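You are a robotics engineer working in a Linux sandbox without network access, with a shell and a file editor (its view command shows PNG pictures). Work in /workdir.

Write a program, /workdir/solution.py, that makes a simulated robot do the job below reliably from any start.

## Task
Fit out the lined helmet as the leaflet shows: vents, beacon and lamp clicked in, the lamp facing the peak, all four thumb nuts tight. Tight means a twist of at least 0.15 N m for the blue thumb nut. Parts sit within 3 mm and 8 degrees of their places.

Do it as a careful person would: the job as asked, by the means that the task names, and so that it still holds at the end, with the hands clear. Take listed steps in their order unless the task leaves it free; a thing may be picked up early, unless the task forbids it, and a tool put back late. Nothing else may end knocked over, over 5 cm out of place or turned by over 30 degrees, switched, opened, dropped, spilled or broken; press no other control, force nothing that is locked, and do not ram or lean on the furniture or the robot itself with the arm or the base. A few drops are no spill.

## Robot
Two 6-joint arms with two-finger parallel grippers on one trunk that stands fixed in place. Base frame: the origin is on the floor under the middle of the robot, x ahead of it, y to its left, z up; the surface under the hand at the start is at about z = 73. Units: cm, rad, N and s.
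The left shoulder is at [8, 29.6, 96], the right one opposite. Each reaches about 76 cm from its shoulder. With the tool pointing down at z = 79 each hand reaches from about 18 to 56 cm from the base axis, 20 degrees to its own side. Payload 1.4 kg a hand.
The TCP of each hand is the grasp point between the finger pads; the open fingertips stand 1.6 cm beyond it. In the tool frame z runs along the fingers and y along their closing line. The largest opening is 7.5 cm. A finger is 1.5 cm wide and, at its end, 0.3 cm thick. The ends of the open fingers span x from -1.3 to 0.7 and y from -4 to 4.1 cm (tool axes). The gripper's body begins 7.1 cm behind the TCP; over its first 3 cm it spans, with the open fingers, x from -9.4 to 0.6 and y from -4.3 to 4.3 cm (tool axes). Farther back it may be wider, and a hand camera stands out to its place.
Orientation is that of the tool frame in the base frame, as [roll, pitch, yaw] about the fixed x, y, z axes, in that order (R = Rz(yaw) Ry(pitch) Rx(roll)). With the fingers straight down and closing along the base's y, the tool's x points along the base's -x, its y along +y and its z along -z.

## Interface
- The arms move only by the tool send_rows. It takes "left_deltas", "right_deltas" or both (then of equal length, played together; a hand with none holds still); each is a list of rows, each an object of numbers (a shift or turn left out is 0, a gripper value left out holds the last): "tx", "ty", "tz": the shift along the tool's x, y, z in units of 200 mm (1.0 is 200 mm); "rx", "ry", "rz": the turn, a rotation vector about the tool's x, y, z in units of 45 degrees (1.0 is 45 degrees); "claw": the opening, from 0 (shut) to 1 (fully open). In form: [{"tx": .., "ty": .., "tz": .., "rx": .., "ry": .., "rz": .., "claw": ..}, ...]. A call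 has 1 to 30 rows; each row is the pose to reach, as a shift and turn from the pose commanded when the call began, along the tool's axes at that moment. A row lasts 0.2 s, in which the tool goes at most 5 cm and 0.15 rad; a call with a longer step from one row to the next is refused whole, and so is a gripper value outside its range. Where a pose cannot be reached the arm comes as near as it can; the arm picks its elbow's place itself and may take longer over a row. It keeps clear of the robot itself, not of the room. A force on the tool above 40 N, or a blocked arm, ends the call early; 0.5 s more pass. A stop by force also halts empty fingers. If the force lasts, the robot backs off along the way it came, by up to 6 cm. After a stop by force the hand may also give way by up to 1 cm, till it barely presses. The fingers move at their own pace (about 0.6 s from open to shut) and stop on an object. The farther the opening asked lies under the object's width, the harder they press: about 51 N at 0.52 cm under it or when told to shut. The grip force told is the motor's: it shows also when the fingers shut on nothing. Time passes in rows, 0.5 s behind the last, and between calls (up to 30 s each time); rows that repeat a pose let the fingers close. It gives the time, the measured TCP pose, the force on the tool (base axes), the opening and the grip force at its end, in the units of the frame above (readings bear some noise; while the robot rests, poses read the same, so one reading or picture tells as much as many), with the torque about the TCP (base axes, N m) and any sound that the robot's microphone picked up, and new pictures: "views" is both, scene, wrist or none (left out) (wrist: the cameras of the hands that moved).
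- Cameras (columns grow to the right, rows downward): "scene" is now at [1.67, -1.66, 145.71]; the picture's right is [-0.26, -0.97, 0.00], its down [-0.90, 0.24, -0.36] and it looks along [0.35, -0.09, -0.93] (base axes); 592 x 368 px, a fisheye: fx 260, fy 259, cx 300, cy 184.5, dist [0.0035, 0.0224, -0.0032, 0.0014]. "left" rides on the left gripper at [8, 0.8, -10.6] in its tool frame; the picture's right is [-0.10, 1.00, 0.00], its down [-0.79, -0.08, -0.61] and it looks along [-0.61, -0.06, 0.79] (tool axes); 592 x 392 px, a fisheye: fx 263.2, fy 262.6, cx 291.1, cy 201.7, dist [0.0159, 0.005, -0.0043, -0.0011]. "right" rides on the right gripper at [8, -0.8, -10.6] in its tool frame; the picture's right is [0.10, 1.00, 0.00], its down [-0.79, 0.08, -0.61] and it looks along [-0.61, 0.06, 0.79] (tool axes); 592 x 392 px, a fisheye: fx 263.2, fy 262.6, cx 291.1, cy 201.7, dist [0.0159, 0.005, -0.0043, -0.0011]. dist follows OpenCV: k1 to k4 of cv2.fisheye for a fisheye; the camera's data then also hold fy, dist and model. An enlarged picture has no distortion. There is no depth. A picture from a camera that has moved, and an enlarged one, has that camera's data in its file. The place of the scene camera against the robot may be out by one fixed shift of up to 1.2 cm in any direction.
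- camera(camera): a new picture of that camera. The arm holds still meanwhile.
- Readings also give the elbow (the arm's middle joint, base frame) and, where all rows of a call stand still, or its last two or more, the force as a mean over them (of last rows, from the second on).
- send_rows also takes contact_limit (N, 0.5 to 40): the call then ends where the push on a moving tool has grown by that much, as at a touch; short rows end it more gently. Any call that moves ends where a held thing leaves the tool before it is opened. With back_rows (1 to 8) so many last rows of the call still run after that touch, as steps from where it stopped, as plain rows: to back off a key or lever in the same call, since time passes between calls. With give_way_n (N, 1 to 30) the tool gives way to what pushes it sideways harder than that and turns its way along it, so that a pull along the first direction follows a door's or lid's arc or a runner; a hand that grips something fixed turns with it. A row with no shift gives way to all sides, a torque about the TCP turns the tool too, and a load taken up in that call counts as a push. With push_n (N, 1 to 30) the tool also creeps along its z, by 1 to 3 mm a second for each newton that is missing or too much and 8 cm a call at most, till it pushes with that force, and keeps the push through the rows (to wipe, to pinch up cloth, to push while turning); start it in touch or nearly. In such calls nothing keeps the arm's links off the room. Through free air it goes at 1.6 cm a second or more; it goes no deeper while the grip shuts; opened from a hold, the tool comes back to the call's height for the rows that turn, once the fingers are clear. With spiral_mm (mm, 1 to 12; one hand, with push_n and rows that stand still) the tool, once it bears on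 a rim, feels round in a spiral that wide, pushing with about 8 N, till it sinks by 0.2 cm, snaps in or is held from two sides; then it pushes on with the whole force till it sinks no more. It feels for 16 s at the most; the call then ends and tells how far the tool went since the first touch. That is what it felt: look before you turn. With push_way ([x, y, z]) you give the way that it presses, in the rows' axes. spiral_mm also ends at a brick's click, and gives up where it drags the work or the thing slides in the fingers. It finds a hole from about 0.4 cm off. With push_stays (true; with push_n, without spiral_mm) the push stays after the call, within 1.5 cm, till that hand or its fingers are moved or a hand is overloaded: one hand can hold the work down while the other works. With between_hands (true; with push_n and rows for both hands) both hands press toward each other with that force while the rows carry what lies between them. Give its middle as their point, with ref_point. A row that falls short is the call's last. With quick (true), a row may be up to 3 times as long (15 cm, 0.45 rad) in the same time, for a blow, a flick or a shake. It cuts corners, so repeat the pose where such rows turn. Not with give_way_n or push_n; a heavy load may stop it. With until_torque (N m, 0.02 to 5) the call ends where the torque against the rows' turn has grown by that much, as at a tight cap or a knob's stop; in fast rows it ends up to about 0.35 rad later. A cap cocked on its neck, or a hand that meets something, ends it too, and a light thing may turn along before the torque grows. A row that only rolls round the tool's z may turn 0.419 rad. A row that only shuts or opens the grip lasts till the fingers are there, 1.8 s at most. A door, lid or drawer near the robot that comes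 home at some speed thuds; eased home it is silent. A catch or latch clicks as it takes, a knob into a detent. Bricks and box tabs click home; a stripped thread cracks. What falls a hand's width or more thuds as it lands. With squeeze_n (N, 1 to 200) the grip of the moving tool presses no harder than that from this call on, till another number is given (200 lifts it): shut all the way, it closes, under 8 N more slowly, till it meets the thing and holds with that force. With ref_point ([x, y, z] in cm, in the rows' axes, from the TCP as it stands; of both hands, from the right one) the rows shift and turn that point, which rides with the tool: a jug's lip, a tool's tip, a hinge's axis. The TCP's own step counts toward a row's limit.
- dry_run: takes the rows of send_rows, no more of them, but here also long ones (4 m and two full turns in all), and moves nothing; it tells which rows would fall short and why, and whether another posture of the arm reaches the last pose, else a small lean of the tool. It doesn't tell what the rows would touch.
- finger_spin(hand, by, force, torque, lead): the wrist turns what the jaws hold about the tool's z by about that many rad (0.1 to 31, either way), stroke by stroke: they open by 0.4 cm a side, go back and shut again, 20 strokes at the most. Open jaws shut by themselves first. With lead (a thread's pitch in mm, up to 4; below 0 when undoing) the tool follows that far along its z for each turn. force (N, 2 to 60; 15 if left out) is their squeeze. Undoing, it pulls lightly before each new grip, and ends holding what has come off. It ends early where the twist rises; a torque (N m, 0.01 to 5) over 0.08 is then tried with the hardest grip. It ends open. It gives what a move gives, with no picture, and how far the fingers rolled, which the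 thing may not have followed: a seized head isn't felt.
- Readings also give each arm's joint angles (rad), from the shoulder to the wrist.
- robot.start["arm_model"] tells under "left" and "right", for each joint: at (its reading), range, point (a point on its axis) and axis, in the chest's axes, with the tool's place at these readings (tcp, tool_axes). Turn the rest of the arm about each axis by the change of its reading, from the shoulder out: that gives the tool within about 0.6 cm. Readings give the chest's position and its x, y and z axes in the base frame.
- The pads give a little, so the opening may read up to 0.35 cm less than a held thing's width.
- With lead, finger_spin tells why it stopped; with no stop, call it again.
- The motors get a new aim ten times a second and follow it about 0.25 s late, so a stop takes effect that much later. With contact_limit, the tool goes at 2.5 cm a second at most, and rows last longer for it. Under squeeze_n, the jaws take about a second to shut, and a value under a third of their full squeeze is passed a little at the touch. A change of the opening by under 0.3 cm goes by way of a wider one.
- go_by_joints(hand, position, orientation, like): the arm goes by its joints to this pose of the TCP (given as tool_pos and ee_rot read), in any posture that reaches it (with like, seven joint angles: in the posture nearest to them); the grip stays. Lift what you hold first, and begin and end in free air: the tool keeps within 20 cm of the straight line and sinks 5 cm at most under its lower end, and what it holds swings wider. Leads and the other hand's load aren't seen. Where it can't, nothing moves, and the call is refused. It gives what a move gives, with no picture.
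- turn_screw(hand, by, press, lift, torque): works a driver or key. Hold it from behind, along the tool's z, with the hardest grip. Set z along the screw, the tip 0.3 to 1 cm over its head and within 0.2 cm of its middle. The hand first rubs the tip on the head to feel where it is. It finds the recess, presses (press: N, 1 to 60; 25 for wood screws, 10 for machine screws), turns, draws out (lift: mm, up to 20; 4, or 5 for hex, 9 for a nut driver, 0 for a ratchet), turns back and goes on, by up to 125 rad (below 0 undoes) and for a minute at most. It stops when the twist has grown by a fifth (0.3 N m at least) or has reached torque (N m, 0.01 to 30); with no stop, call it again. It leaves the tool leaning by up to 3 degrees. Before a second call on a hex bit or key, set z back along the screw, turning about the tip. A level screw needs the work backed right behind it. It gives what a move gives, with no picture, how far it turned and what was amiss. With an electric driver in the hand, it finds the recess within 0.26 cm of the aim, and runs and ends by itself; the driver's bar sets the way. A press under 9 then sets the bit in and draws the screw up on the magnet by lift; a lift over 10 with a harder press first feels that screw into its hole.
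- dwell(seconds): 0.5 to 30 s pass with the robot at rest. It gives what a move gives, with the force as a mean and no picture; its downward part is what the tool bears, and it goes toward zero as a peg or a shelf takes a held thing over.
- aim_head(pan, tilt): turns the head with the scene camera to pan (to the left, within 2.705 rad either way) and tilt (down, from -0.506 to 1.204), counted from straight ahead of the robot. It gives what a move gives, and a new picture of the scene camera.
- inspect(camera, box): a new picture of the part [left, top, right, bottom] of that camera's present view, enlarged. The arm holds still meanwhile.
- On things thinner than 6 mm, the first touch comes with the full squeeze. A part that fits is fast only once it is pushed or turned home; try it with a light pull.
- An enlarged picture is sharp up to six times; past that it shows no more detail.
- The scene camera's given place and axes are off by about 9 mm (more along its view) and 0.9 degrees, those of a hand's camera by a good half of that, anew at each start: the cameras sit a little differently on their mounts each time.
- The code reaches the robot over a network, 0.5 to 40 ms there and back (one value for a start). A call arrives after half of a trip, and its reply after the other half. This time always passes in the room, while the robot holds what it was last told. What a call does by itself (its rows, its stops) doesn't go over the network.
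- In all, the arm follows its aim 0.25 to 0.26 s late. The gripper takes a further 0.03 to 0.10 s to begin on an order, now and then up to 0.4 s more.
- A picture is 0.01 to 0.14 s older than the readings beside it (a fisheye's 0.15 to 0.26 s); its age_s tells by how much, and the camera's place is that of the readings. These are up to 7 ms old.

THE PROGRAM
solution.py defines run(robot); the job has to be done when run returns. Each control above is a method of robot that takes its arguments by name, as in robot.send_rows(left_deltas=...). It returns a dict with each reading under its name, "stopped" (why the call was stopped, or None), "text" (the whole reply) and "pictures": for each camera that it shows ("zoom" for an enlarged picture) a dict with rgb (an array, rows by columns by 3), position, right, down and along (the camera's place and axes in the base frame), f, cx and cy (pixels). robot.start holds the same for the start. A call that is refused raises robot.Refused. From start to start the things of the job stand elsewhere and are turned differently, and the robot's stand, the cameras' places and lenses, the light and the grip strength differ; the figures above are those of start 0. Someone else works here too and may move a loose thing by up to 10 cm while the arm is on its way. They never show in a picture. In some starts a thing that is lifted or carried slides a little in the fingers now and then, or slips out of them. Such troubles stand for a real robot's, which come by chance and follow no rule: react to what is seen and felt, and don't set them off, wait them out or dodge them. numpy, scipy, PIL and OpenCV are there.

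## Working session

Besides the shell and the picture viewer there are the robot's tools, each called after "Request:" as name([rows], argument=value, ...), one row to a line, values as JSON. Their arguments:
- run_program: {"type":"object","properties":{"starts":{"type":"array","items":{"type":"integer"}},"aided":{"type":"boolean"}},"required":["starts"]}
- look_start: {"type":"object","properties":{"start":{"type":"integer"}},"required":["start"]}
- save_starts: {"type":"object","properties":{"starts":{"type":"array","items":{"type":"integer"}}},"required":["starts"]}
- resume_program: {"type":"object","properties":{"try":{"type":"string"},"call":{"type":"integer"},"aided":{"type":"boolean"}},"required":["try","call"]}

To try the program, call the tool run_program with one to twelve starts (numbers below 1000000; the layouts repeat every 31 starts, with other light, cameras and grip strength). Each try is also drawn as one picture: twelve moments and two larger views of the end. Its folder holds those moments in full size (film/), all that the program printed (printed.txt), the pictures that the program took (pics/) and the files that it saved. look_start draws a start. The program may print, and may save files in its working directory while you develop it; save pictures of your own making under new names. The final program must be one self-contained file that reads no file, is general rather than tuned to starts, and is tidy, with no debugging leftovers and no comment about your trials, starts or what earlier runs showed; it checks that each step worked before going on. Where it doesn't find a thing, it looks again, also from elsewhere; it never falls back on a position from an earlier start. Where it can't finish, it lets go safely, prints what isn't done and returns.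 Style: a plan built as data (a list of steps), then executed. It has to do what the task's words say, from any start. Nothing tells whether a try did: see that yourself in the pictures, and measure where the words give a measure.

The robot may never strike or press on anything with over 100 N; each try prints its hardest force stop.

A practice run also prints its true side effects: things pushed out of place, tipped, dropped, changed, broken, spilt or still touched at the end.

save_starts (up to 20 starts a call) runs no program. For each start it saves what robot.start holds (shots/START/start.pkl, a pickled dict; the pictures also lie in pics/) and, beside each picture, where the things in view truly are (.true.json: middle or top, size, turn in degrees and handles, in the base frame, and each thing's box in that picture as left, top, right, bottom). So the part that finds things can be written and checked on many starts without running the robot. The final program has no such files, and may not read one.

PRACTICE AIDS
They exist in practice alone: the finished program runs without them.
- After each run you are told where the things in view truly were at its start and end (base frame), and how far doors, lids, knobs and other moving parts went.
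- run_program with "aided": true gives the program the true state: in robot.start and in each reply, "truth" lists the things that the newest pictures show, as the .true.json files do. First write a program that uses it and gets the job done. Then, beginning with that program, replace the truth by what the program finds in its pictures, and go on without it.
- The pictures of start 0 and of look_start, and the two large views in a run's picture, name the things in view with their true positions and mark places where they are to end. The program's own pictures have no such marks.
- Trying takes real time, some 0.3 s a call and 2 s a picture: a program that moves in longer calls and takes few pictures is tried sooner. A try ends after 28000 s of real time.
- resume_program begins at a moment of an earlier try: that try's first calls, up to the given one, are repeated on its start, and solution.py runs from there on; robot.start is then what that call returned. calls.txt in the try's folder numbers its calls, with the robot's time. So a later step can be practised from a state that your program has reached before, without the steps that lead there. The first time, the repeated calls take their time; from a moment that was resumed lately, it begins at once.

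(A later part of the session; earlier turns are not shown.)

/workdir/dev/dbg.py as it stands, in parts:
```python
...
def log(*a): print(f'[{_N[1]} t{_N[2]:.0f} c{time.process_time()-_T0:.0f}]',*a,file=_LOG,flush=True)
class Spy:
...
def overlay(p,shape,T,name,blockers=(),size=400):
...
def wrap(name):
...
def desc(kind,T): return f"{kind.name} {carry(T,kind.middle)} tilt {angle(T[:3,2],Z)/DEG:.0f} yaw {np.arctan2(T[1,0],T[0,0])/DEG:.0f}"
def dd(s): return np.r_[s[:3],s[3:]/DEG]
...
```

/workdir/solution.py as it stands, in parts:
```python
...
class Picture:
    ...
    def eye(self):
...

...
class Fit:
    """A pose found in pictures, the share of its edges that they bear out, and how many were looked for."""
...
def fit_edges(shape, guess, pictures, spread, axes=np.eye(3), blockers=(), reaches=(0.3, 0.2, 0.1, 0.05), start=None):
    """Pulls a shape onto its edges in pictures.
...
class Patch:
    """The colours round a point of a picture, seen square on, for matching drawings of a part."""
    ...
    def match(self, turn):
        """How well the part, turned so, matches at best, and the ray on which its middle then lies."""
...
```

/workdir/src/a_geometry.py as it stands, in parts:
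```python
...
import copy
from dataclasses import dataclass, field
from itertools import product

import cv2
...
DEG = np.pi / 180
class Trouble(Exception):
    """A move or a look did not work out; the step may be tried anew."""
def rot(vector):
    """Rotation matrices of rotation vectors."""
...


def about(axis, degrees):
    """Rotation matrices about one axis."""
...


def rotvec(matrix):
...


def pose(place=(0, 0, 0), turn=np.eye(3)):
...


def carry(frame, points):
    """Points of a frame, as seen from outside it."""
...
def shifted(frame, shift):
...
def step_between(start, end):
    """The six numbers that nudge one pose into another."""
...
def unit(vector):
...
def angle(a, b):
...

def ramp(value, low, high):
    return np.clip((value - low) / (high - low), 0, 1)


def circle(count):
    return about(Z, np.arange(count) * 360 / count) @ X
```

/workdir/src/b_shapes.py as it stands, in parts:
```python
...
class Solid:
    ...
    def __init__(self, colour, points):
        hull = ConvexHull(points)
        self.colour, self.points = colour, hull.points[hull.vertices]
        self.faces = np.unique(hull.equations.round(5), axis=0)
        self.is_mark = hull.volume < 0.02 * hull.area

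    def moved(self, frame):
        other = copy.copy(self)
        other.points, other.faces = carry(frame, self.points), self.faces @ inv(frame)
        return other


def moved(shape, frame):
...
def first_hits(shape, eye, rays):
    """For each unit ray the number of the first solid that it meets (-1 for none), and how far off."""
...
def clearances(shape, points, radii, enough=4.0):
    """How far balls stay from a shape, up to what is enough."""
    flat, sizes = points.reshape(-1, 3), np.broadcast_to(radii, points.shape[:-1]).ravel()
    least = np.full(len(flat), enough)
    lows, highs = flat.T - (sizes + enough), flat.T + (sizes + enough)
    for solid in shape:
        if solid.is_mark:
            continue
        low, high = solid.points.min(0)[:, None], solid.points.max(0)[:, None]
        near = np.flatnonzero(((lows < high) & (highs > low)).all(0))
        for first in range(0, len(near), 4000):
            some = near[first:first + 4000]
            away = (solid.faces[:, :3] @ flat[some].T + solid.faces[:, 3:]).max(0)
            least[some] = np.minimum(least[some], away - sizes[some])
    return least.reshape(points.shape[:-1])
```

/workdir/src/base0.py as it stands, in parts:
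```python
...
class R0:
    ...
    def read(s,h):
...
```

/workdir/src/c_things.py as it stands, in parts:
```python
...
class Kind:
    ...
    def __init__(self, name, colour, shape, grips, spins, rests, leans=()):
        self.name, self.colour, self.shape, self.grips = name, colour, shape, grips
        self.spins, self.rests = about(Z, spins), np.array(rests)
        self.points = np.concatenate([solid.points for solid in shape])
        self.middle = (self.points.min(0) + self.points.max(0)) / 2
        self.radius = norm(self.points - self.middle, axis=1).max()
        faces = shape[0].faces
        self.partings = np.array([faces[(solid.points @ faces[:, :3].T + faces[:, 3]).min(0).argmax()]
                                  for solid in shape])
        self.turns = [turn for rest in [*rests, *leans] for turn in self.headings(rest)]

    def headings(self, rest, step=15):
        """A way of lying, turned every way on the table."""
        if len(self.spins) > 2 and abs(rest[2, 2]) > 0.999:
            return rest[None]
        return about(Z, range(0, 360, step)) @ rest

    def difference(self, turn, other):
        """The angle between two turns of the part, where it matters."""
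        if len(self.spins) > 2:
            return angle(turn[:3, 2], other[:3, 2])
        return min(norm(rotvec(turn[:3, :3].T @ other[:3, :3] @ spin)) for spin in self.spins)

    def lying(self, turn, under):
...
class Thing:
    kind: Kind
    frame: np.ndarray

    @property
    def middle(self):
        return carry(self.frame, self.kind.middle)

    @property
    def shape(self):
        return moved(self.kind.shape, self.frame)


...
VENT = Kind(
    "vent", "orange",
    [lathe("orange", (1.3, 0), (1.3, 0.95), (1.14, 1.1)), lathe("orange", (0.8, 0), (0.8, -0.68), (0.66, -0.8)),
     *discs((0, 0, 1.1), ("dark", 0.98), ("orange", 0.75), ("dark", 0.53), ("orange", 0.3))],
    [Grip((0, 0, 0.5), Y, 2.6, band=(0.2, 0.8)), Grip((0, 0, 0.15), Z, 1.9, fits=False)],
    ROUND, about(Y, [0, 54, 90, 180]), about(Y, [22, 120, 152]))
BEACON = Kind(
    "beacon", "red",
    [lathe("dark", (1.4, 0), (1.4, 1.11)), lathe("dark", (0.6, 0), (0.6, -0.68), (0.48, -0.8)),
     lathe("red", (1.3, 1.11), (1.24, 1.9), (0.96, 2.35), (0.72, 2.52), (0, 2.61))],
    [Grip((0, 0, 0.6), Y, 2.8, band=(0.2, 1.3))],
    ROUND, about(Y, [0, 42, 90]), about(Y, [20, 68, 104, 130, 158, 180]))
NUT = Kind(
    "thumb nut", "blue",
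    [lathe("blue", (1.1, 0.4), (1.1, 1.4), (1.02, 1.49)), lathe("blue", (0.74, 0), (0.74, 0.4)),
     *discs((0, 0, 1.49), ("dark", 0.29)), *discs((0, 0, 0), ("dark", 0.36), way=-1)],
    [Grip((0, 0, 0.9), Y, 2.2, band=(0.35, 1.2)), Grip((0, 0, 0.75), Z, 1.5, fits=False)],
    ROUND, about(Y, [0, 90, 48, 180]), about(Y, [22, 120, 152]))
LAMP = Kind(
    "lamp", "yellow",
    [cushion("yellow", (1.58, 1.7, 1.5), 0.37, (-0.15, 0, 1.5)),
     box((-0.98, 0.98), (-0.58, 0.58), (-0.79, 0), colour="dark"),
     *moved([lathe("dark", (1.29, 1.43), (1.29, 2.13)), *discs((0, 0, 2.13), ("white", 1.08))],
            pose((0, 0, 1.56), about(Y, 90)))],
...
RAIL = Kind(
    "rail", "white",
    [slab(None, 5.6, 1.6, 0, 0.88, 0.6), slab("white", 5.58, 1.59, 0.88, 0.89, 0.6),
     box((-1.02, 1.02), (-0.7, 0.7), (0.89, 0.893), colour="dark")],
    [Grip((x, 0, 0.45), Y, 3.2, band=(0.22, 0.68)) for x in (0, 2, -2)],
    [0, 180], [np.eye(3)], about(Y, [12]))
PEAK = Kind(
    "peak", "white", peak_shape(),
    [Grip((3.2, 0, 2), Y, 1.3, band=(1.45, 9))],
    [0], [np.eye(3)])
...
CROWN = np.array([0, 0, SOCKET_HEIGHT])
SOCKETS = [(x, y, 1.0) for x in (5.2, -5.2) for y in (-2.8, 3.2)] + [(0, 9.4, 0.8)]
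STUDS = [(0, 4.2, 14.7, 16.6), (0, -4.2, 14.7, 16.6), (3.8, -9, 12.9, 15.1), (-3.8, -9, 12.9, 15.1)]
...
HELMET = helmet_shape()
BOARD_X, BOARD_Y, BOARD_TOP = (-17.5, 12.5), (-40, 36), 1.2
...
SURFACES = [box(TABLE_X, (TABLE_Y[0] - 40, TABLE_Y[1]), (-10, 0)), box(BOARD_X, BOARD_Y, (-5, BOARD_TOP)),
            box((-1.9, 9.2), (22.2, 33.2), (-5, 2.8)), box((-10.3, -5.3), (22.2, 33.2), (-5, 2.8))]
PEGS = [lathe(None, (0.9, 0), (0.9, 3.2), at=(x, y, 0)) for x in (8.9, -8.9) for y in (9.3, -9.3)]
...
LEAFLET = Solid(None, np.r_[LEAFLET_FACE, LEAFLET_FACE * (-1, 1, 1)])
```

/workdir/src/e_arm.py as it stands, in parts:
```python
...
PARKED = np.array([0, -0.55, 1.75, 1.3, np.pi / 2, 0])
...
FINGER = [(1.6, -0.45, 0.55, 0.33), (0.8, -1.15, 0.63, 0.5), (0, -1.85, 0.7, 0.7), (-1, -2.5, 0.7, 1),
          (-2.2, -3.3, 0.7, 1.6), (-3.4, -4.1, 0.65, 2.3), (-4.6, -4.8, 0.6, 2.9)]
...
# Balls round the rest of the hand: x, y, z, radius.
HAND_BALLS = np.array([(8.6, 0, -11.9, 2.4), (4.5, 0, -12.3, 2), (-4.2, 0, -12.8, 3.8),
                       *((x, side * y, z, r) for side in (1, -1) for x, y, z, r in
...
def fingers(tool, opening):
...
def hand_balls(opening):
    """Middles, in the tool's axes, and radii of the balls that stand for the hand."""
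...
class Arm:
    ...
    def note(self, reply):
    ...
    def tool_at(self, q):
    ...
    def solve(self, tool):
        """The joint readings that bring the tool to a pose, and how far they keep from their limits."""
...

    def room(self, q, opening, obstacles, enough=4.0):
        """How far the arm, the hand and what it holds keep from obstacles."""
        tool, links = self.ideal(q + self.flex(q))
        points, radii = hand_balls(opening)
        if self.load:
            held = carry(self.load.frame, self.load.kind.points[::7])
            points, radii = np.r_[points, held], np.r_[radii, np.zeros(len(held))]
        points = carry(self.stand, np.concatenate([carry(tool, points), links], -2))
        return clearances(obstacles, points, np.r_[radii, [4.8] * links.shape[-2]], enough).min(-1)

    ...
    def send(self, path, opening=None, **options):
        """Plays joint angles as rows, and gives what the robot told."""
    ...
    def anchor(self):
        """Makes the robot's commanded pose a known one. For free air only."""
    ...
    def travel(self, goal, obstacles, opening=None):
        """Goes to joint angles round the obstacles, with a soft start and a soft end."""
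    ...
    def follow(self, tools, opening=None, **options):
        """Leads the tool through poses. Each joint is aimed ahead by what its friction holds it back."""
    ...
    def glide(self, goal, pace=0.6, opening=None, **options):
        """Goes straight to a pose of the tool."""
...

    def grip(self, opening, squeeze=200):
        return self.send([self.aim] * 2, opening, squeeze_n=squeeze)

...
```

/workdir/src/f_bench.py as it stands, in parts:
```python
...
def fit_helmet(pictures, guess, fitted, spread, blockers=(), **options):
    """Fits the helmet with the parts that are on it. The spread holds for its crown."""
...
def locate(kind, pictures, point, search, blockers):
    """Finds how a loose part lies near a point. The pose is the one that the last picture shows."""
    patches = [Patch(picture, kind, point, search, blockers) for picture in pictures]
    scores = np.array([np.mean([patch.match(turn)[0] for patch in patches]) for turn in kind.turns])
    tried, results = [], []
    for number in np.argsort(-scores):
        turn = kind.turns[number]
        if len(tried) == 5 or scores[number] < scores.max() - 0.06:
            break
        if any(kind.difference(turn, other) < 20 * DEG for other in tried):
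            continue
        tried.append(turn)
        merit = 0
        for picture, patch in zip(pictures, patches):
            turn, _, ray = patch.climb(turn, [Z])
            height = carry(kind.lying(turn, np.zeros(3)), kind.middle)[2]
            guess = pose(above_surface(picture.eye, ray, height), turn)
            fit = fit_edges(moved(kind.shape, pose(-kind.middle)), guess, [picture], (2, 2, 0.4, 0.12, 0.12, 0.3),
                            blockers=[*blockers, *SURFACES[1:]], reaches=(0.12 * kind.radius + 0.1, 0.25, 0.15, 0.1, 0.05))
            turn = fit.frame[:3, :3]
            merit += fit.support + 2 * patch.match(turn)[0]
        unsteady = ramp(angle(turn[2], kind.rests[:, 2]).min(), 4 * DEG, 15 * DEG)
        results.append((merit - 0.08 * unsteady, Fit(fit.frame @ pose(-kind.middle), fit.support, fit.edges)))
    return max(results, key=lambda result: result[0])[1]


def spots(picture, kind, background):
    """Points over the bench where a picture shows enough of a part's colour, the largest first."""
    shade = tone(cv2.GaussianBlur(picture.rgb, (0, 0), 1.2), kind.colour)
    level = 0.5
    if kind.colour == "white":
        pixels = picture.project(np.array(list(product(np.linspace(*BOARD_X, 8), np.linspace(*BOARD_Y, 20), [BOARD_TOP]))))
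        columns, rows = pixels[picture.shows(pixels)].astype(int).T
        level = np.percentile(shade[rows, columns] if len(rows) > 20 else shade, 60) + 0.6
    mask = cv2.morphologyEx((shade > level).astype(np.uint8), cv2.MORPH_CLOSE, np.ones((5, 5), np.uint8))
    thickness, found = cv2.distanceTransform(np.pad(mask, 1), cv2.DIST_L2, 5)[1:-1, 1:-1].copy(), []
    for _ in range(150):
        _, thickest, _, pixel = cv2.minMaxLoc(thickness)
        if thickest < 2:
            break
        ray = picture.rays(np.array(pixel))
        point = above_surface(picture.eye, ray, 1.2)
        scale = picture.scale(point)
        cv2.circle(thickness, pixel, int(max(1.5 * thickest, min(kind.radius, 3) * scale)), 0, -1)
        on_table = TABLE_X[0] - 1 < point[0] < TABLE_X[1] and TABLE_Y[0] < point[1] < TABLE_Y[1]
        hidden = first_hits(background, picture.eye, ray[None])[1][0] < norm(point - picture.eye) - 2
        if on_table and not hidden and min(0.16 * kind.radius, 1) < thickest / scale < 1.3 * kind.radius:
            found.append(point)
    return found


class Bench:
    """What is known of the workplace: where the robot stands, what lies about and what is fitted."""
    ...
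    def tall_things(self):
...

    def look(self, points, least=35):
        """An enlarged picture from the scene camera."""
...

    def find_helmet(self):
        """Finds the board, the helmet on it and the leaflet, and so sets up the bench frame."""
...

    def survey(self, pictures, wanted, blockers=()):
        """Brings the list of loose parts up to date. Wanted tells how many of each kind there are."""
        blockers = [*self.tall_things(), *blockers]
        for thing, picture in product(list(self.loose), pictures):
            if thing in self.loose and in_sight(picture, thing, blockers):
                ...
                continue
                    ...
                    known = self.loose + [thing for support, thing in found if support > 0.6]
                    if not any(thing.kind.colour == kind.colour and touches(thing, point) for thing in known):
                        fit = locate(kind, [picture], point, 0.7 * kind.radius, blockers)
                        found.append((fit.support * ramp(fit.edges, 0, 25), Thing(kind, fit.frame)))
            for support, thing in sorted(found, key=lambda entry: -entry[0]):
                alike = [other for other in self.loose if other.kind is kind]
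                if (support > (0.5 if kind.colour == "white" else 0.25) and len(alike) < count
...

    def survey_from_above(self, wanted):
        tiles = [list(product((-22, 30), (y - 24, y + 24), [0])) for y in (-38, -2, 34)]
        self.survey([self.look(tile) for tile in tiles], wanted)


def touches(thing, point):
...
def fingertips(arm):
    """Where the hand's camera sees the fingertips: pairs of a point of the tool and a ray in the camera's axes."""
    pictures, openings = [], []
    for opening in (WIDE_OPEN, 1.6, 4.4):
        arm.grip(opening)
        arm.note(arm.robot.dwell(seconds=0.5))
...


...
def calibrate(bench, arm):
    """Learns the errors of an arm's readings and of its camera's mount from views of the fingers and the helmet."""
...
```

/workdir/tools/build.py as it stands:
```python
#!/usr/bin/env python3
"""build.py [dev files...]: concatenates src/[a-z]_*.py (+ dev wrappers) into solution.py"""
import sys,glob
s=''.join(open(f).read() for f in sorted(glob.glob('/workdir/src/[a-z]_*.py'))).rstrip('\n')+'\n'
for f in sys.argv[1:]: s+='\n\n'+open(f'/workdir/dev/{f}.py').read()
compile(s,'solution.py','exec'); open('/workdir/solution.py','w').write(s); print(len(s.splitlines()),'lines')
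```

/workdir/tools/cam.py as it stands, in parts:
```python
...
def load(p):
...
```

View /workdir/tmp/a.png

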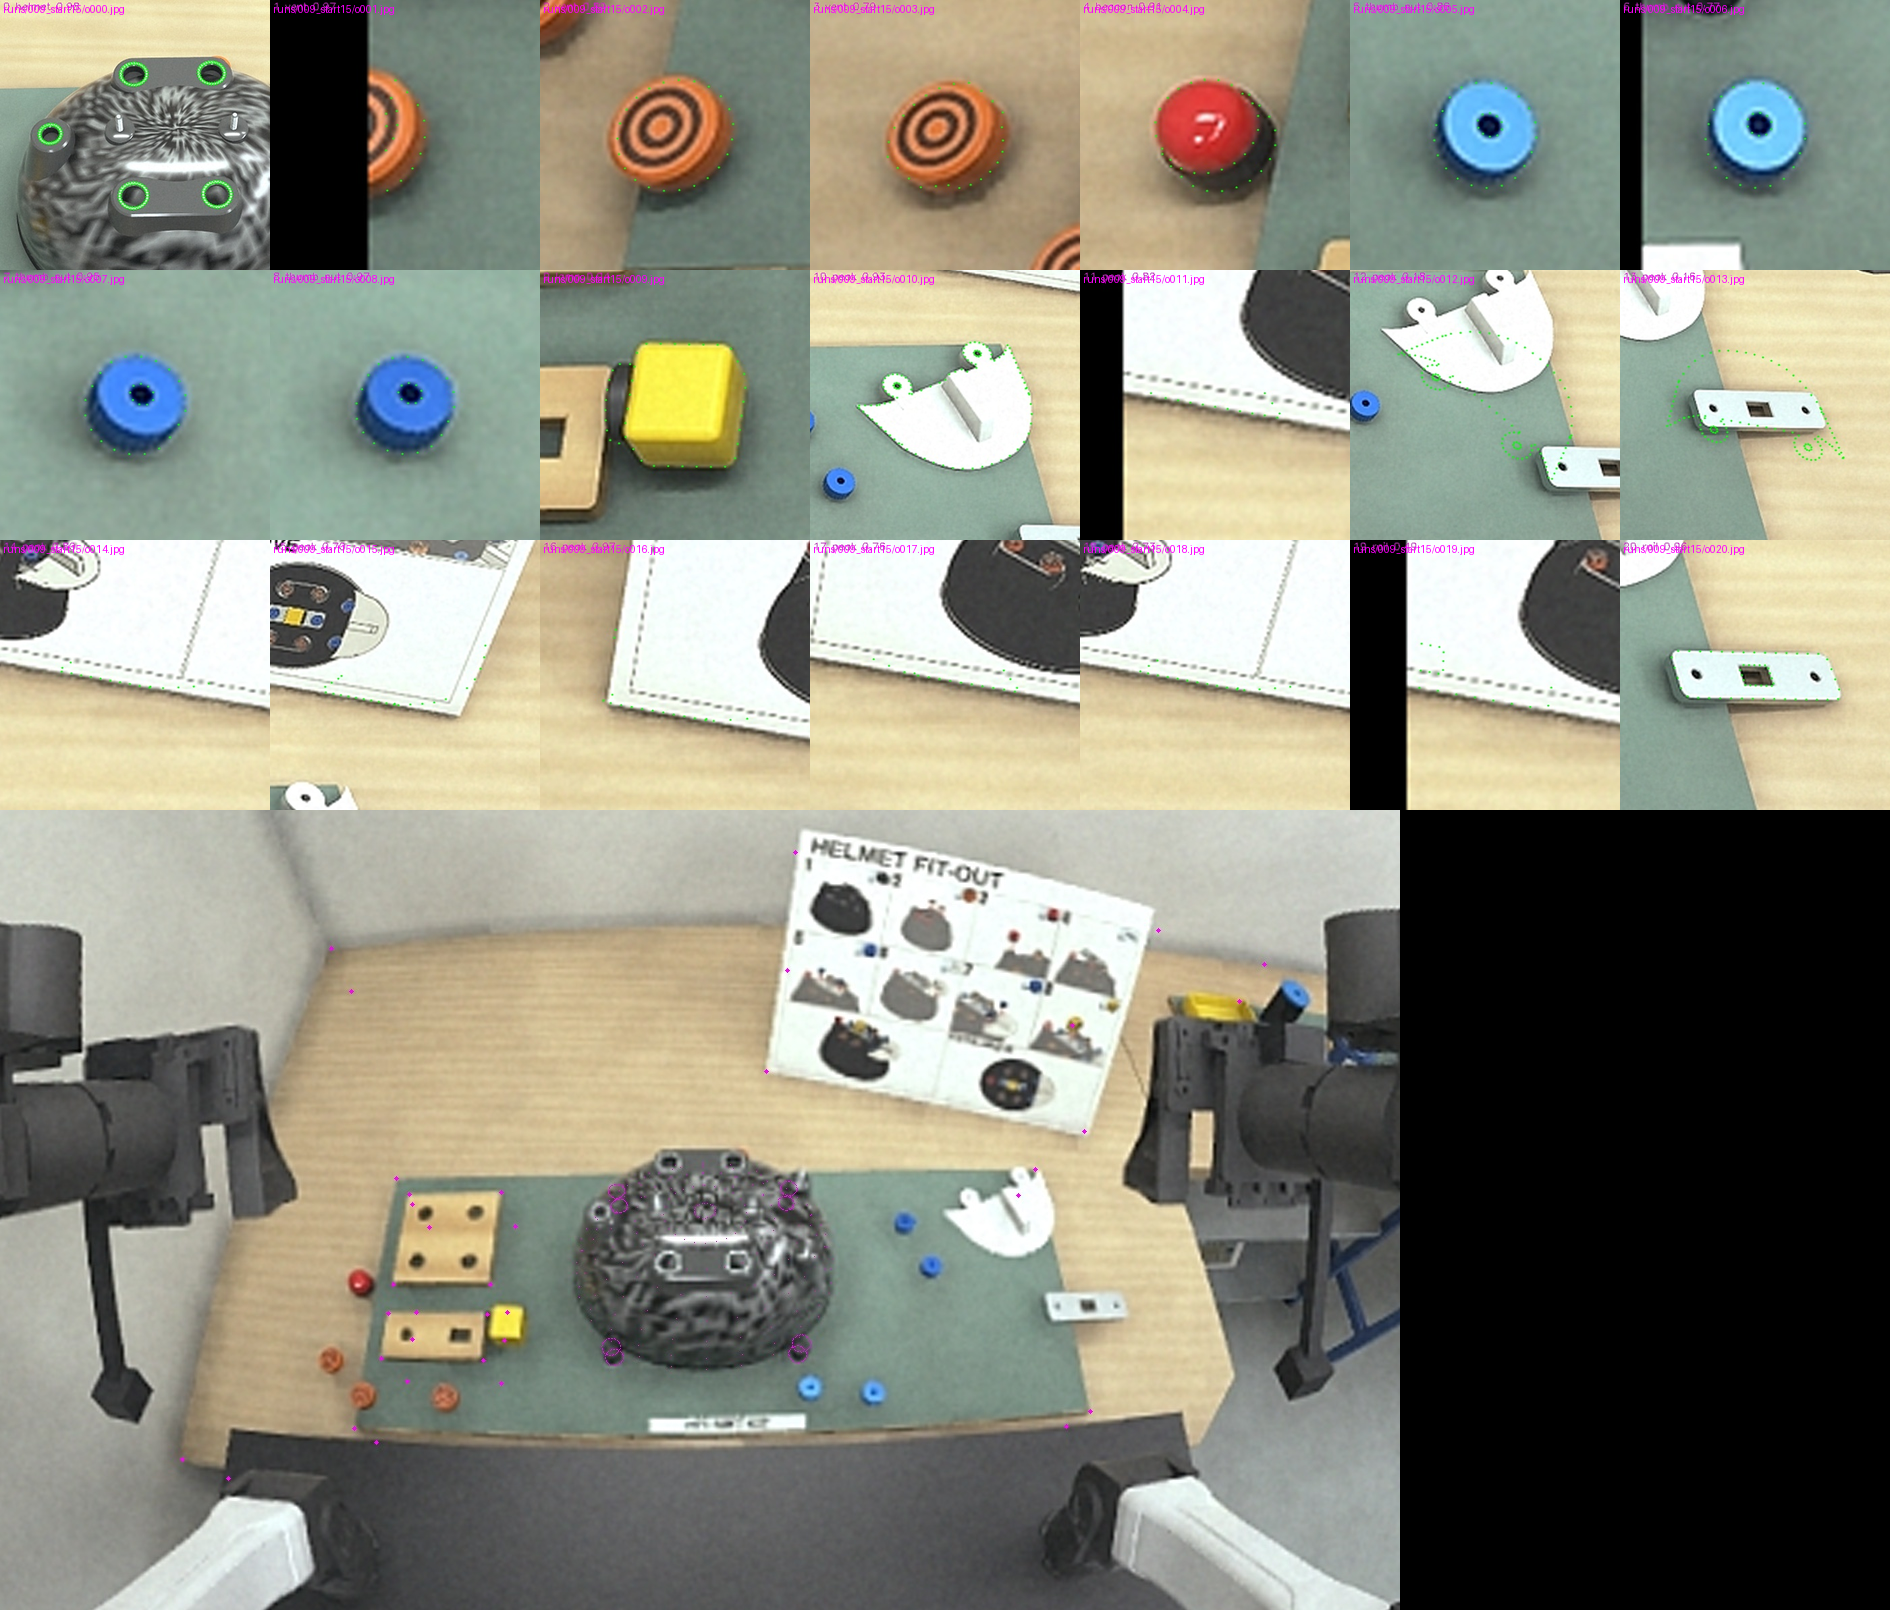

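```bash
cd /workdir && python3 - <<'E'
def sub(f,*pairs):
    s=open(f).read()
    for a,b in pairs:
        assert s.count(a)==1,(f,a,s.count(a)); s=s.replace(a,b)
    open(f,'w').write(s)
open('tools/ed.py','w').write('''def sub(f,*pairs):
    import glob
    f=(glob.glob(f'/workdir/src/{f}_*.py') or [f])[0]; s=open(f).read()
    for a,b in pairs:
        if isinstance(a,tuple):
            assert s.count(a[0])==1,(f,a[0],s.count(a[0])); i=s.index(a[0]); j=s.index(a[1],i+1) if a[1] else len(s); s=s[:i]+b+s[j:]
        else:
            assert s.count(a)==1,(f,a,s.count(a)); s=s.replace(a,b)
    open(f,'w').write(s)
''')
sub('src/b_shapes.py',('''    for solid in shape:
        if solid.is_mark:
            continue
        low, high = solid.points.min(0)[:, None], solid.points.max(0)[:, None]
        near = np.flatnonzero(((lows < high) & (highs > low)).all(0))
''','''    lowest, highest = lows.min(1, initial=np.inf), highs.max(1, initial=-np.inf)
    for solid in shape:
        low, high = solid.bounds
        if solid.is_mark or (high < lowest).any() or (low > highest).any():
            continue
        near = np.flatnonzero(((lows < high[:, None]) & (highs > low[:, None])).all(0))
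'''),('''        self.is_mark =''','''        self.bounds = self.points.min(0), self.points.max(0)
        self.is_mark ='''),('''        return other
''','''        other.bounds = other.points.min(0), other.points.max(0)
        return other
'''),("flat.T - (sizes + enough), flat.T + (sizes + enough)","(np.ascontiguousarray(flat.T) + sign * (sizes + enough) for sign in (-1, 1))"))
sub('src/c_things.py',('''    def difference(self, turn, other):
        """The angle between two turns of the part, where it matters."""
        if len(self.spins) > 2:
            return angle(turn[:3, 2], other[:3, 2])
        return min(norm(rotvec(turn[:3, :3].T @ other[:3, :3] @ spin)) for spin in self.spins)
''','''    def like(self, turn, other):
        """Of all turns that look the same as one, the nearest to another."""
        if self.is_round:
            return tipped(other[:, 2], turn[:, 2]) @ other
        return max(turn @ self.spins, key=lambda spun: np.trace(spun.T @ other))

    def difference(self, turn, other):
        return norm(rotvec(self.like(turn, other) @ other.T))
'''),("if len(self.spins) > 2 and abs","if self.is_round and abs"),("self.spins, self.rests = about(Z, spins), np.array(rests)","self.spins, self.rests, self.is_round = about(Z, spins), np.array(rests), len(spins) > 2"))
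sub('src/a_geometry.py',('''def ramp(''','''def tipped(start, end):
    """The least turn that takes one direction to another."""
    return rot(unit(np.cross(start, end)) * angle(start, end))


def ramp('''),("from dataclasses import dataclass, field\n","from dataclasses import dataclass\nfrom functools import cache\n"))
sub('src/e_arm.py',("(8.6, 0, -11.9, 2.4), (4.5, 0, -12.3, 2)","(8.6, 0, -11.7, 2.1), (4.5, 0, -12.3, 1.4)"),
('''    def room(self, q, opening, obstacles, enough=4.0):
        """How far the arm, the hand and what it holds keep from obstacles."""''','''    def room(self, q, opening, obstacles, enough=4.0, caution=1):
        """How far the fingers and their load keep from obstacles; for the rest it is divided by caution."""'''),
('''        return clearances(obstacles, points, np.r_[radii, [4.8] * links.shape[-2]], enough).min(-1)''','''        radii = np.r_[radii, [4.8] * links.shape[-2]]
        return (clearances(obstacles, points, radii, enough * caution) / np.where(radii > 0, caution, 1)).min(-1)'''),
('''    def grip(self''','''    def inch(self, point, shift, joints):
        """Shifts a point of the hand a little with a few joints; friction holds the others just where they are."""
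        steps = np.zeros(6)
        steps[joints] = np.linalg.lstsq(self.levers(point)[joints, :len(shift)].T, shift, rcond=0.1)[0]
        moving = np.abs(steps) > 0.0015
        aim = np.where(moving, self.joints + steps + np.where(steps > 0, self.lags[1], self.lags[0]), self.aim)
        return self.send([*np.linspace(self.aim, aim, 3 + int(np.abs(steps).max() / 0.01))[1:], aim])

    def levers(self, point):
        """How fast each joint moves a point of the hand."""
        tools = self.tool_at(self.joints + 1e-4 * np.eye(6))
        return (carry(tools @ inv(self.tool), point) - point) / 1e-4

    def grip(self'''))
sub('src/f_bench.py',('''            merit += fit.support + 2 * patch.match(turn)[0]''','''            merit += fit.support + 0.15 * np.log(1 + fit.support * fit.edges) + 2 * patch.match(turn)[0]'''),
('''        hidden = first_hits(background, picture.eye, ray[None])[1][0] < norm(point - picture.eye) - 2
''','''        hidden = first_hits(background, picture.eye, ray[None])[1][0] < norm(point - picture.eye) + 1
'''),
('''                    if not any(thing.kind.colour == kind.colour and touches(thing, point) for thing in known):
                        fit = locate(kind, [picture], point, 0.7 * kind.radius, blockers)
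                        found.append((fit.support * ramp(fit.edges, 0, 25), Thing(kind, fit.frame)))
''','''                    if not any(thing.kind.colour == kind.colour and touches(thing, point) for thing in known):
                        close = look(ball(point, 1.6 * kind.radius))
                        fit = locate(kind, [close], point, 0.7 * kind.radius, blockers)
                        found.append((fit.support * ramp(fit.edges, 0, 10 * kind.radius), Thing(kind, fit.frame, close)))
'''),("    def survey(self, pictures, wanted, blockers=()):","    def survey(self, look, regions, wanted, blockers=()):"),
("        blockers = [*self.tall_things(), *blockers]\n","        pictures, blockers = [look(region) for region in regions], [*self.tall_things(), *blockers]\n"),
("self.survey([self.look(tile) for tile in tiles], wanted)","self.survey(self.look, tiles, wanted)"),
('''    pictures, openings = [], []
''','''    pictures, openings = [], []
    arm.travel(PARKED - 0.55 * np.eye(6)[3], [])
'''),("def look(self, points, least=35)","def look(self, points, least=45)"))
sub('src/c_things.py',('''    frame: np.ndarray

    @property
    def middle''','''    frame: np.ndarray
    picture: object = None

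    @property
    def middle'''))
sub('src/a_geometry.py',('''def circle(count)''','''def ball(middle, radius):
    return middle + radius * unit(np.array(list(product((-1, 0, 1), repeat=3))))


def circle(count)'''))
E
cat > src/g_plan.py <<'E'
# ---------------------------------------------------------------------------- choosing grasps

PAD = np.array([0, 0, 1.05])
TIP_CORNERS = np.array([(x, 0, FINGER[0][0]) for x in FINGER[0][1:3]])
SNUG, AMPLE = 0.6, 1.8
REGRASP_COST = 3


@dataclass(eq=False)
class Seat:
    """A part's place on the helmet, and how far the part goes down from where it first can touch."""
    frame: np.ndarray
    depth: float


@dataclass
class Transfer:
    """One pick and place: the tool's pose in the part, and the part's pose on its seat or on the bench."""
    arm: Arm
    grasp: np.ndarray
    width: float
    target: np.ndarray
    seat: Seat
    cost: float


@cache
def grasps(kind):
    """The tool's poses in a part, by grasp and spin, with the grips that they use."""
    found = {}
    for number, grip in enumerate(kind.grips):
        ahead = -X if grip.closing is Z else -Z
        for side, pitch in product((1, -1), range(0, 360, 5)):
            closing = side * grip.closing
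            turn = np.c_[np.cross(closing, ahead), closing, ahead] @ about(Y, pitch)
            place, tips = np.array(grip.centre, float), (TIP_CORNERS - PAD) @ turn[2]
            if turn[2, 2] < -0.3:
                place[2] = max(place[2], grip.band[0] - tips.min())
            elif turn[2, 2] > 0.3:
                place[2] = min(place[2], grip.band[1] - tips.max())
            tool = pose(place, turn) @ pose(-PAD)
            points, radii = hand_balls(grip.width + SNUG)
            if clearances(kind.shape, carry(tool, points), radii, 1).min() > 0.1:
                found.setdefault((number, *(turn[2] if kind.is_round else turn).round(3).ravel()), (tool, grip))
    tools, grips = zip(*found.values())
    return pose(turn=kind.spins) @ np.array(tools)[:, None], grips


def way_back(tool):
    """The way by which the hand comes to the bench and leaves it."""
    return unit(Z - tool[..., :3, 2])


def awkwardness(arm, tools, widths, retreat, obstacles=None):
    """How near poses of the tool come to the arm's limits and to obstacles; infinite where it fails."""
    q, slack = arm.solve(np.array([tools, shifted(tools, retreat)]))
    slack = slack.min(0)
    cost = np.where(slack > 0.06, 2 * ramp(slack, 0.35, 0.06) ** 2 + 0.5 * angle(tools[:, :3, 2], -Z) ** 2, np.inf)
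    if obstacles is not None:
        for angles, spare, least in ((q[0], SNUG, 0.1), (q.mean(0), SNUG, 0.1), (q[1], SNUG, 0.1), (q[0], AMPLE, -9)):
            open_ = np.flatnonzero(np.isfinite(cost))
            room = arm.room(angles[open_], widths[open_] + spare, obstacles, 0.5, caution=3) if len(open_) else 0
            cost[open_] += np.where(room > least, 0.5 * ramp(room, 0.5, -0.2), np.inf)
    return cost


def grasp_costs(arm, kind, frames, obstacles=None, seat=None):
    """The cost of each grasp of a part at poses that differ only in place and heading, and the best spin."""
    tools, grips = grasps(kind)
    widths = np.array([grip.width for grip in grips])
    down = tools[..., :3, :3].swapaxes(-1, -2) @ -frames[0, 2, :3]
    usable = (down[..., 2] > 0.5) & (np.abs(down[..., 1]) < (0.7 if obstacles else 0.3))
    grasp, spin = np.nonzero(usable & np.array([[grip.fits or seat is None] for grip in grips]))
    placed = (frames[:, None] @ tools[grasp, spin]).reshape(-1, 4, 4)
    retreat = 4 * way_back(placed) if seat is None else (seat.depth + 1.2) * Z
    cost = awkwardness(arm, placed, np.tile(widths[grasp], len(frames)), retreat, obstacles)
    cost += 4 * placed[:, 2, 1] ** 2
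    if seat is not None:
        rise = np.arcsin(unit(carry(placed, arm.mount[:3, 3]) - frames[0, :3, 3])[:, 2])
        cost += 3 * ramp(rise, 40 * DEG, 8 * DEG) ** 2 + np.where(rise > 8 * DEG, 0, np.inf)
    costs = np.full((len(frames), *usable.shape), np.inf)
    costs[:, grasp, spin] = cost.reshape(len(frames), -1)
    return costs.min(2), costs.argmin(2)


def free_places(bench, thing):
    """Points on the board where a part can be set down to be taken anew."""
    others = [solid for other in bench.loose if other is not thing for solid in other.shape]
    margin = min(thing.kind.radius + 1, 5)
    points = np.array(list(product(np.linspace(BOARD_X[0] + margin, BOARD_X[1] - margin, 10),
                                   np.linspace(BOARD_Y[0] + margin, BOARD_Y[1] - margin, 30), [BOARD_TOP])))
    room = clearances(others + PEGS + SURFACES[2:] + HELMET[:1], points + 0.7 * Z, thing.kind.radius, 3)
    places = []
    for number in np.argsort(norm(points, axis=1) / 100 - room):
        if room[number] > 1.2 and all(norm(points[number] - place) > 8 for place in places):
            places.append(points[number])
    return places


def plan_transfer(bench, thing, seats):
    """The first transfer of the cheapest chain that brings a part to one of the seats, or None."""
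    kind, arms = thing.kind, bench.arms
    tools, grips = grasps(kind)
    obstacles = [bench.obstacles(arm, but=thing) for arm in arms]

    def checked(frame, seat=None):
        tables = [grasp_costs(arm, kind, frame[None], around, seat) for arm, around in zip(arms, obstacles)]
        return (np.concatenate([table[k][0] for table in tables]) for k in (0, 1))

    def transfer(column, frame, spins, seat, cost):
        arm, grasp = divmod(column, len(grips))
        tool = tools[grasp, take_spins[column]]
        return Transfer(arms[arm], tool, grips[grasp].width, frame @ tools[grasp, spins[column]] @ inv(tool), seat, cost)

    take, take_spins = checked(thing.frame)
    fits, fit_spins = map(np.array, zip(*(checked(bench.helmet @ seat.frame, seat) for seat in seats)))
    number, column = np.unravel_index((take + fits).argmin(), fits.shape)
    best = transfer(column, bench.helmet @ seats[number].frame, fit_spins[number], seats[number], (take + fits).min())
    if best.cost > take.min() + REGRASP_COST + fits.min():
        places = free_places(bench, thing)
        groups = [np.array([kind.lying(turn, place) for turn in kind.headings(rest, 30) for place in places])
                  for rest in kind.rests]
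        frames, spins = np.concatenate(groups), {}
        table = np.concatenate([np.hstack([grasp_costs(arm, kind, group)[0] for arm in arms]) for group in groups]) + 0.6
        for _ in range(120):
            onward = fits.min(0)
            for _ in range(3):
                by_way_of = table + REGRASP_COST + (table + onward).min(1, keepdims=True)
                onward = np.minimum(onward, by_way_of.min(0))
            number, column = np.unravel_index((take + by_way_of).argmin(), table.shape)
            cost = take[column] + by_way_of[number, column]
            if cost >= best.cost:
                break
            if number in spins:
                return transfer(column, frames[number], spins[number], None, cost)
            table[number], spins[number] = checked(frames[number])
    return best if np.isfinite(best.cost) else None


E
cat > src/h_skills.py <<'E'
# ---------------------------------------------------------------------------- handling parts

def refit(thing, picture, spread, blockers, axes=np.eye(3), start=None):
    """Fits a part near its known pose. The spread holds for its middle."""
    middle = pose(thing.kind.middle)
    fit = fit_edges(moved(thing.kind.shape, inv(middle)), thing.frame @ middle, [picture], spread, axes, blockers,
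                    start=None if start is None else start @ middle)
    return Fit(fit.frame @ inv(middle), fit.support, fit.edges)


def settled(thing, frame):
    """A part's newly found pose, spun like its old one and laid flat where it nearly lies so."""
    kind = thing.kind
    turn = kind.like(frame[:3, :3], thing.frame[:3, :3])
    if norm(rotvec(kind.topple(turn))) < 5 * DEG:
        turn = kind.topple(turn) @ turn
    return pose(carry(frame, kind.middle), turn) @ pose(-kind.middle)


def widest(arm, tool, width, obstacles, most=AMPLE):
    """The widest opening that leaves the fingers room at a pose."""
    openings = width + np.linspace(most, SNUG, 7)
    room = arm.room(np.tile(arm.solve(tool)[0], (7, 1)), openings, obstacles, 0.4)
    return openings[np.argmax(room >= np.minimum(room[-1], 0.4) - 0.03)]


def approach(bench, thing, seats, transfer):
    """Brings a hand over a part and looks at it. Plans anew as long as it lies otherwise than thought."""
    for _ in range(4):
        arm, tool = transfer.arm, thing.frame @ transfer.grasp
        bench.park(but=arm)
        arm.travel(arm.solve(shifted(tool, 4 * way_back(tool)))[0], bench.obstacles(arm), transfer.width + AMPLE)
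        arm.rest()
        picture = arm.look(ball(thing.middle, thing.kind.radius + 1.5))
        blockers = bench.tall_things() + fingers(arm.tool, arm.opening)
        fit = locate(thing.kind, [view for view in (thing.picture, picture) if view], thing.middle, 1.5, blockers)
        if fit.support < 0.45:
            bench.loose.remove(thing)
            raise Trouble(f"the {thing.kind.name} is not where it was seen")
        frame = settled(thing, fit.frame)
        change, thing.frame = step_between(thing.frame, frame), frame
        if norm(change[:3]) < 0.6 and norm(change[3:]) < 8 * DEG and arm.solve(frame @ transfer.grasp)[1] > 0.04:
            return transfer
        thing.picture = picture
        transfer = plan_transfer(bench, thing, seats)
        if transfer is None:
            break
    raise Trouble(f"no grasp found for the {thing.kind.name}")


def pick(bench, thing, transfer):
    arm, kind = transfer.arm, thing.kind
    tool = thing.frame @ transfer.grasp
    opening = widest(arm, tool, transfer.width, bench.obstacles(arm, but=thing))
    arm.glide(shifted(tool, 1.6 * way_back(tool)), opening=opening)
    for stage in range(5):
        picture = arm.look(ball(thing.middle, kind.radius + 0.5))
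        fit = refit(thing, picture, (0.3, 0.3, 0.1, 0.03, 0.03, 0.05), fingers(arm.tool, arm.opening) + SURFACES[1:])
        if fit.support < 0.4:
            arm.glide(shifted(tool, 4 * way_back(tool)))
            bench.loose.remove(thing)
            raise Trouble(f"the {kind.name} has moved")
        thing.frame = settled(thing, fit.frame)
        tool = thing.frame @ transfer.grasp
        gap = carry(tool, PAD) - carry(arm.tool, PAD)
        if stage == 0:
            arm.glide(shifted(tool, 0.15 * Z), pace=0.4)
        elif norm(gap) > 0.12 and stage < 4:
            arm.inch(carry(arm.tool, PAD), gap, [1, 3, 4])
        else:
            break
    arm.grip(0, squeeze=12)
    arm.grip(0)
    bench.loose.remove(thing)
    if abs(arm.opening + 0.15 - transfer.width) > 0.4:
        arm.grip(opening)
        arm.glide(shifted(tool, 4 * way_back(tool)))
        raise Trouble(f"the fingers missed the {kind.name}")
    arm.load = Thing(kind, shifted(inv(transfer.grasp), gap @ arm.tool[:3, :3] * (1, 0, 1)))
    arm.glide(shifted(tool, 4 * way_back(tool)))


def check_load(arm):
    """Looks how the part sits in the fingers now. A part that is gone is no longer the arm's load."""
    kind, tool = arm.load.kind, arm.tool
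    thing, blockers = Thing(kind, tool @ arm.load.frame), fingers(tool, arm.opening)
    picture = arm.look(ball(thing.middle, kind.radius + 0.5))
    fit = refit(thing, picture, (0.12, 0.05, 0.12, 0.01, 0.04, 0.01), blockers, tool[:3, :3])
    if fit.support < 0.75:
        patch = Patch(picture, kind, thing.middle, 1.5, blockers)
        turn = max(about(tool[:3, 1], range(-60, 61, 6)) @ thing.frame[:3, :3], key=lambda turn: patch.match(turn)[0])
        start = pose(picture.eye + patch.range * patch.match(turn)[1] - turn @ kind.middle, turn)
        slid = refit(thing, picture, (1, 0.05, 1, 0.02, 0.4, 0.02), blockers, tool[:3, :3], start)
        fit = slid if slid.support > fit.support + 0.05 else fit
    if fit.support < 0.35 or arm.opening < 0.5:
        arm.load = None
        raise Trouble(f"the {kind.name} slipped out of the fingers")
    arm.load.frame = inv(tool) @ fit.frame


def sight_helmet(bench, arm, focus):
    """Where the hand's camera finds the helmet, with most weight on what lies round a point."""
    picture = arm.look(np.r_[ball(focus, 2), carry(bench.helmet, CROWN + circle(8) * (6.5, 5, 0))])
    blockers = fingers(arm.tool, arm.opening) + (moved(arm.load.shape, arm.tool) if arm.load else [])
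    fit = fit_helmet([picture], bench.helmet, bench.fitted, (0.15, 0.15, 0.1, 0.004, 0.004, 0.008), blockers)
    if fit.support < 0.3:
        raise Trouble("the helmet is not made out from the hand")
    return fit.frame


def offset(bench, arm, target):
    """From the held part to its place on the helmet, as the hand's camera sees it."""
    place = carry(arm.tool, arm.load.frame[:3, 3])
    return (sight_helmet(bench, arm, target[:3, 3]) @ inv(bench.helmet) @ target)[:3, 3] - place


def line_up(bench, arm, target, depth):
    """Brings the held part just over its seat, so that the shoulder alone can lower it in."""
    arm.glide(shifted(target, (depth + 0.4) * Z) @ inv(arm.load.frame), pace=0.4)
    for tolerance in (0.04, 0.05, 0.05, 0.06, 0.07, 0.08, 0.1, np.inf):
        gap = offset(bench, arm, target) + depth * Z
        place = carry(arm.tool, arm.load.frame[:3, 3])
        swing = arm.levers(place)[1]
        aside = gap - swing * gap[2] / swing[2]
        if gap[2] > -0.08 and tolerance < 1:
            arm.inch(place, swing * (gap[2] + 0.3) / swing[2], [1])
        elif norm(aside) > tolerance:
            arm.inch(place, aside, [1, 3, 4])
        else:
            return place, swing / -swing[2], -gap[2]


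E
python3 - <<'E'
import sys; sys.path.insert(0,'tools')
from ed import sub
sub('c',('''    def lying(''','''    def topple(self, turn):
        """The least turn that brings the part to rest on a flat surface."""
        ups = self.rests[:, 2]
        if self.is_round:
            ups = np.c_[np.outer(norm(ups[:, :2], axis=1), unit(turn[2, :2])), ups[:, 2]]
        return tipped(turn @ ups[(ups @ turn[2]).argmax()], Z)

    def lying('''))
sub('f',("ramp(angle(turn[2], kind.rests[:, 2]).min(), 4 * DEG","ramp(norm(rotvec(kind.topple(turn))), 4 * DEG"),
('''    def look(self, points''','''    def park(self, but=None):
        for arm in self.arms:
            if arm is not but and np.abs(arm.joints - PARKED).max() > 0.05:
                arm.travel(PARKED, self.obstacles(arm) if self.leaflet else [])

    def look(self, points'''),("        arm.note(arm.robot.dwell(seconds=0.5))\n        pictures","        pictures"),("        arm.note(arm.robot.dwell(seconds=0.5))\n        picture =","        arm.rest()\n        picture ="))
sub('e',('''    def grip(self''','''    def rest(self):
        return self.note(self.robot.dwell(seconds=0.5))["text"]

    def grip(self'''))
E
cat >> dev/dbg.py <<'E'
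@wrap('plan_transfer')
def _(f,bench,thing,seats):
    r=f(bench,thing,seats)
    if r is None: log('PLAN none',desc(thing.kind,thing.frame)); return r
    T=thing.frame@r.grasp; U=r.target@r.grasp; pit=lambda T:np.arctan2(-T[2,0],-T[2,2])/DEG
    log('PLAN',desc(thing.kind,thing.frame),r.arm.name,f'w{r.width} cost {r.cost:.1f} pitch {pit(T):.0f}->{pit(U):.0f}','seat' if r.seat else 'REST',desc(thing.kind,r.target)); return r
@wrap('refit')
def _(f,thing,picture,spread,blockers,axes=np.eye(3),start=None):
    r=f(thing,picture,spread,blockers,axes,start); m=pose(thing.kind.middle); log(' refit',dd(np.kron(np.eye(2),axes.T)@step_between(thing.frame@m,r.frame@m)),f'sup {r.support:.2f} n{r.edges}',overlay(picture,thing.kind.shape,r.frame,f'refit {r.support:.2f}',blockers)); return r
@wrap('fit_helmet')
def _(f,pictures,guess,fitted,spread,blockers=(),**k):
    r=f(pictures,guess,fitted,spread,blockers,**k)
    if spread[0]<2: log(' helmet',dd(step_between(guess@pose(CROWN),r.frame@pose(CROWN))),f'sup {r.support:.2f} n{r.edges}',overlay(pictures[0],HELMET+[s for t in fitted for s in t.shape],r.frame,f'helmet {r.support:.2f}',blockers))
    return r
@wrap('offset')
def _(f,*a):
    r=f(*a); log(' offset',r); return r
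@wrap('Arm.inch')
def _(f,arm,point,shift,joints):
    p=carry(inv(arm.tool),point); r=f(arm,point,shift,joints); log(' inch',np.array(shift),'got',carry(arm.tool,p)-point); return r
@wrap('Arm.grip')
def _(f,arm,*a,**k):
    r=f(arm,*a,**k); log(' grip',a,k,arm.opening); return r
E
cat > dev/t2.py <<'E'
def run(robot):
    robot=Spy(robot); b=Bench(robot)
    for a in b.arms: a.anchor()
    b.park(); b.find_helmet(); b.survey_from_above({VENT:4,BEACON:1,NUT:4,LAMP:1,PEAK:1,RAIL:1})
    for a in b.arms: calibrate(b,a)
    out=[]; Q=about(Z,-90)
    jobs=[(VENT,pose((-5.2,3.2,14.2)),.8,0),(VENT,pose((5.2,3.2,14.2)),.8,.2),(BEACON,pose((0,9.4,14.2)),.8,0),(RAIL,pose((0,0,14.7),Q),1.9,0),(NUT,pose((0,-4.2,15.6)),1,0)]
    for kind,fr,depth,off in jobs:
      try:
        seats=[Seat(fr,depth)]; th=[t for t in b.loose if t.kind is kind][0]
        tr=approach(b,th,seats,plan_transfer(b,th,seats)); a=tr.arm; pick(b,th,tr); check_load(a)
        a.travel(a.solve(shifted(tr.target,(depth+1.2)*Z)@inv(a.load.frame))[0],b.obstacles(a)); a.rest(); check_load(a)
        place,way,h=line_up(b,a,shifted(tr.target,off*Y),depth)
        a.inch(place,way*(h+.35),[1]); g=offset(b,a,tr.target); log('F',a.wrench)
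        T=shifted(a.tool,g*(1,1,.6 if kind is NUT else 1))
        for d in ((0,.3) if kind is NUT else (0,.3,.6,1,1.5,2,2.5,3)):
            txt=a.glide(T,pace=.25) if d==0 else a.follow([shifted(T,-(d-.15)*Z),shifted(T,-d*Z)])
            log('press',d,'F',a.wrench,'lag',(a.aim-a.joints)*1e3); out.append((a.side,a.aim,a.joints,a.wrench)); offset(b,a,tr.target)
            if a.wrench[2]>(8 if kind is RAIL else 22): break
        check_load(a); a.glide(a.tool)
        if kind is NUT: break
        a.load=None; a.grip(tr.width+1); a.glide(shifted(a.tool,2.5*Z)); b.fitted.append(Thing(kind,fr))
        H=sight_helmet(b,a,fr[:3,3]); t=Thing(kind,H@fr); refit(t,a.look(ball(t.middle,kind.radius+.5)),[.3]*3+[.1]*3,fingers(a.tool,a.opening)+moved(HELMET,H))
      except Trouble as e: log('TROUBLE',e); break
    pickle.dump((out,[dict(stand=a.stand,mount=a.mount,offsets=a.offsets,sag=a.sag,aim=a.aim,joints=a.joints,opening=a.opening) for a in b.arms],b.leaflet.points,a.load and a.load.frame,robot.start),open('state.pkl','wb'))
    print(_N)
E
python3 tools/build.py dbg t2; cat > tools/off.py <<'E'
import sys,glob,pickle,time; sys.path.insert(0,'/workdir/tools')
exec(compile(''.join(open(f).read() for f in sorted(glob.glob('/workdir/src/[a-z]_*.py'))),'/workdir/solution.py','exec'))
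from mont import mont
np.set_printoptions(suppress=True,precision=2,linewidth=200,legacy='1.25')
class Fake: start=pickle.load(open('/workdir/shots/0/start.pkl','rb'))
E
cat > tools/feas.py <<'E'
exec(open('/workdir/tools/off.py').read())
Q=about(Z,-90)
S=[(VENT,Seat(pose((x,y,14.2)),.8)) for x,y,_ in SOCKETS[:4]]+[(BEACON,Seat(pose((0,9.4,14.2)),.8)),(RAIL,Seat(pose((0,0,14.7),Q),1.9))]+[(NUT,Seat(pose((x,y,t-1)),1)) for x,y,f,t in STUDS[:2]]+[(PEAK,Seat(pose((0,-9,12.9),Q),2.2))]+[(NUT,Seat(pose((x,y,t-1)),1)) for x,y,f,t in STUDS[2:]]+[(LAMP,Seat(pose((0,0,15.6),Q),.8))]
for H in ((37.5,10),(37.5,-10),(42.5,10),(47.5,0),(47.5,10),(52.5,-5),(52.5,5),(57.5,-10),(57.5,0)):
    b=Bench(Fake); b.leaflet=LEAFLET.moved(pose((30,-25,0))); o=[]; t0=time.time()
    for a in b.arms: a.stand=pose((-H[0],-H[1],-73)); a.joints=PARKED
    for k,s in S:
        w=k.name.split()[-1][0]+':'
        for a in b.arms:
            c,sp=grasp_costs(a,k,s.frame[None],b.obstacles(a),s); g=c[0].argmin(); T=s.frame@grasps(k)[0][g,sp[0,g]]
            w+=(f'{np.arctan2(-T[2,0],-T[2,2])/DEG:.0f}({c.min():.1f})' if np.isfinite(c.min()) else 'X')+'/'*(a.side<0)
        o.append(w); b.fitted.append(Thing(k,s.frame))
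    print(H,' '.join(o),round(time.time()-t0,1))
E
python3 tools/feas.py 2>&1 | tail -20
```

```text
1430 lines
Traceback (most recent call last):
  File "/workdir/tools/feas.py", line 10, in <module>
    c,sp=grasp_costs(a,k,s.frame[None],b.obstacles(a),s); g=c[0].argmin(); T=s.frame@grasps(k)[0][g,sp[0,g]]
         ~~~~~~~~~~~^^^^^^^^^^^^^^^^^^^^^^^^^^^^^^^^^^^^
  File "/workdir/solution.py", line 1133, in grasp_costs
    tools, grips = grasps(kind)
                   ~~~~~~^^^^^^
  File "/workdir/solution.py", line 1109, in grasps
    tools, grips = zip(*found.values())
    ^^^^^^^^^^^^
ValueError: not enough values to unpack (expected 2, got 0)
```

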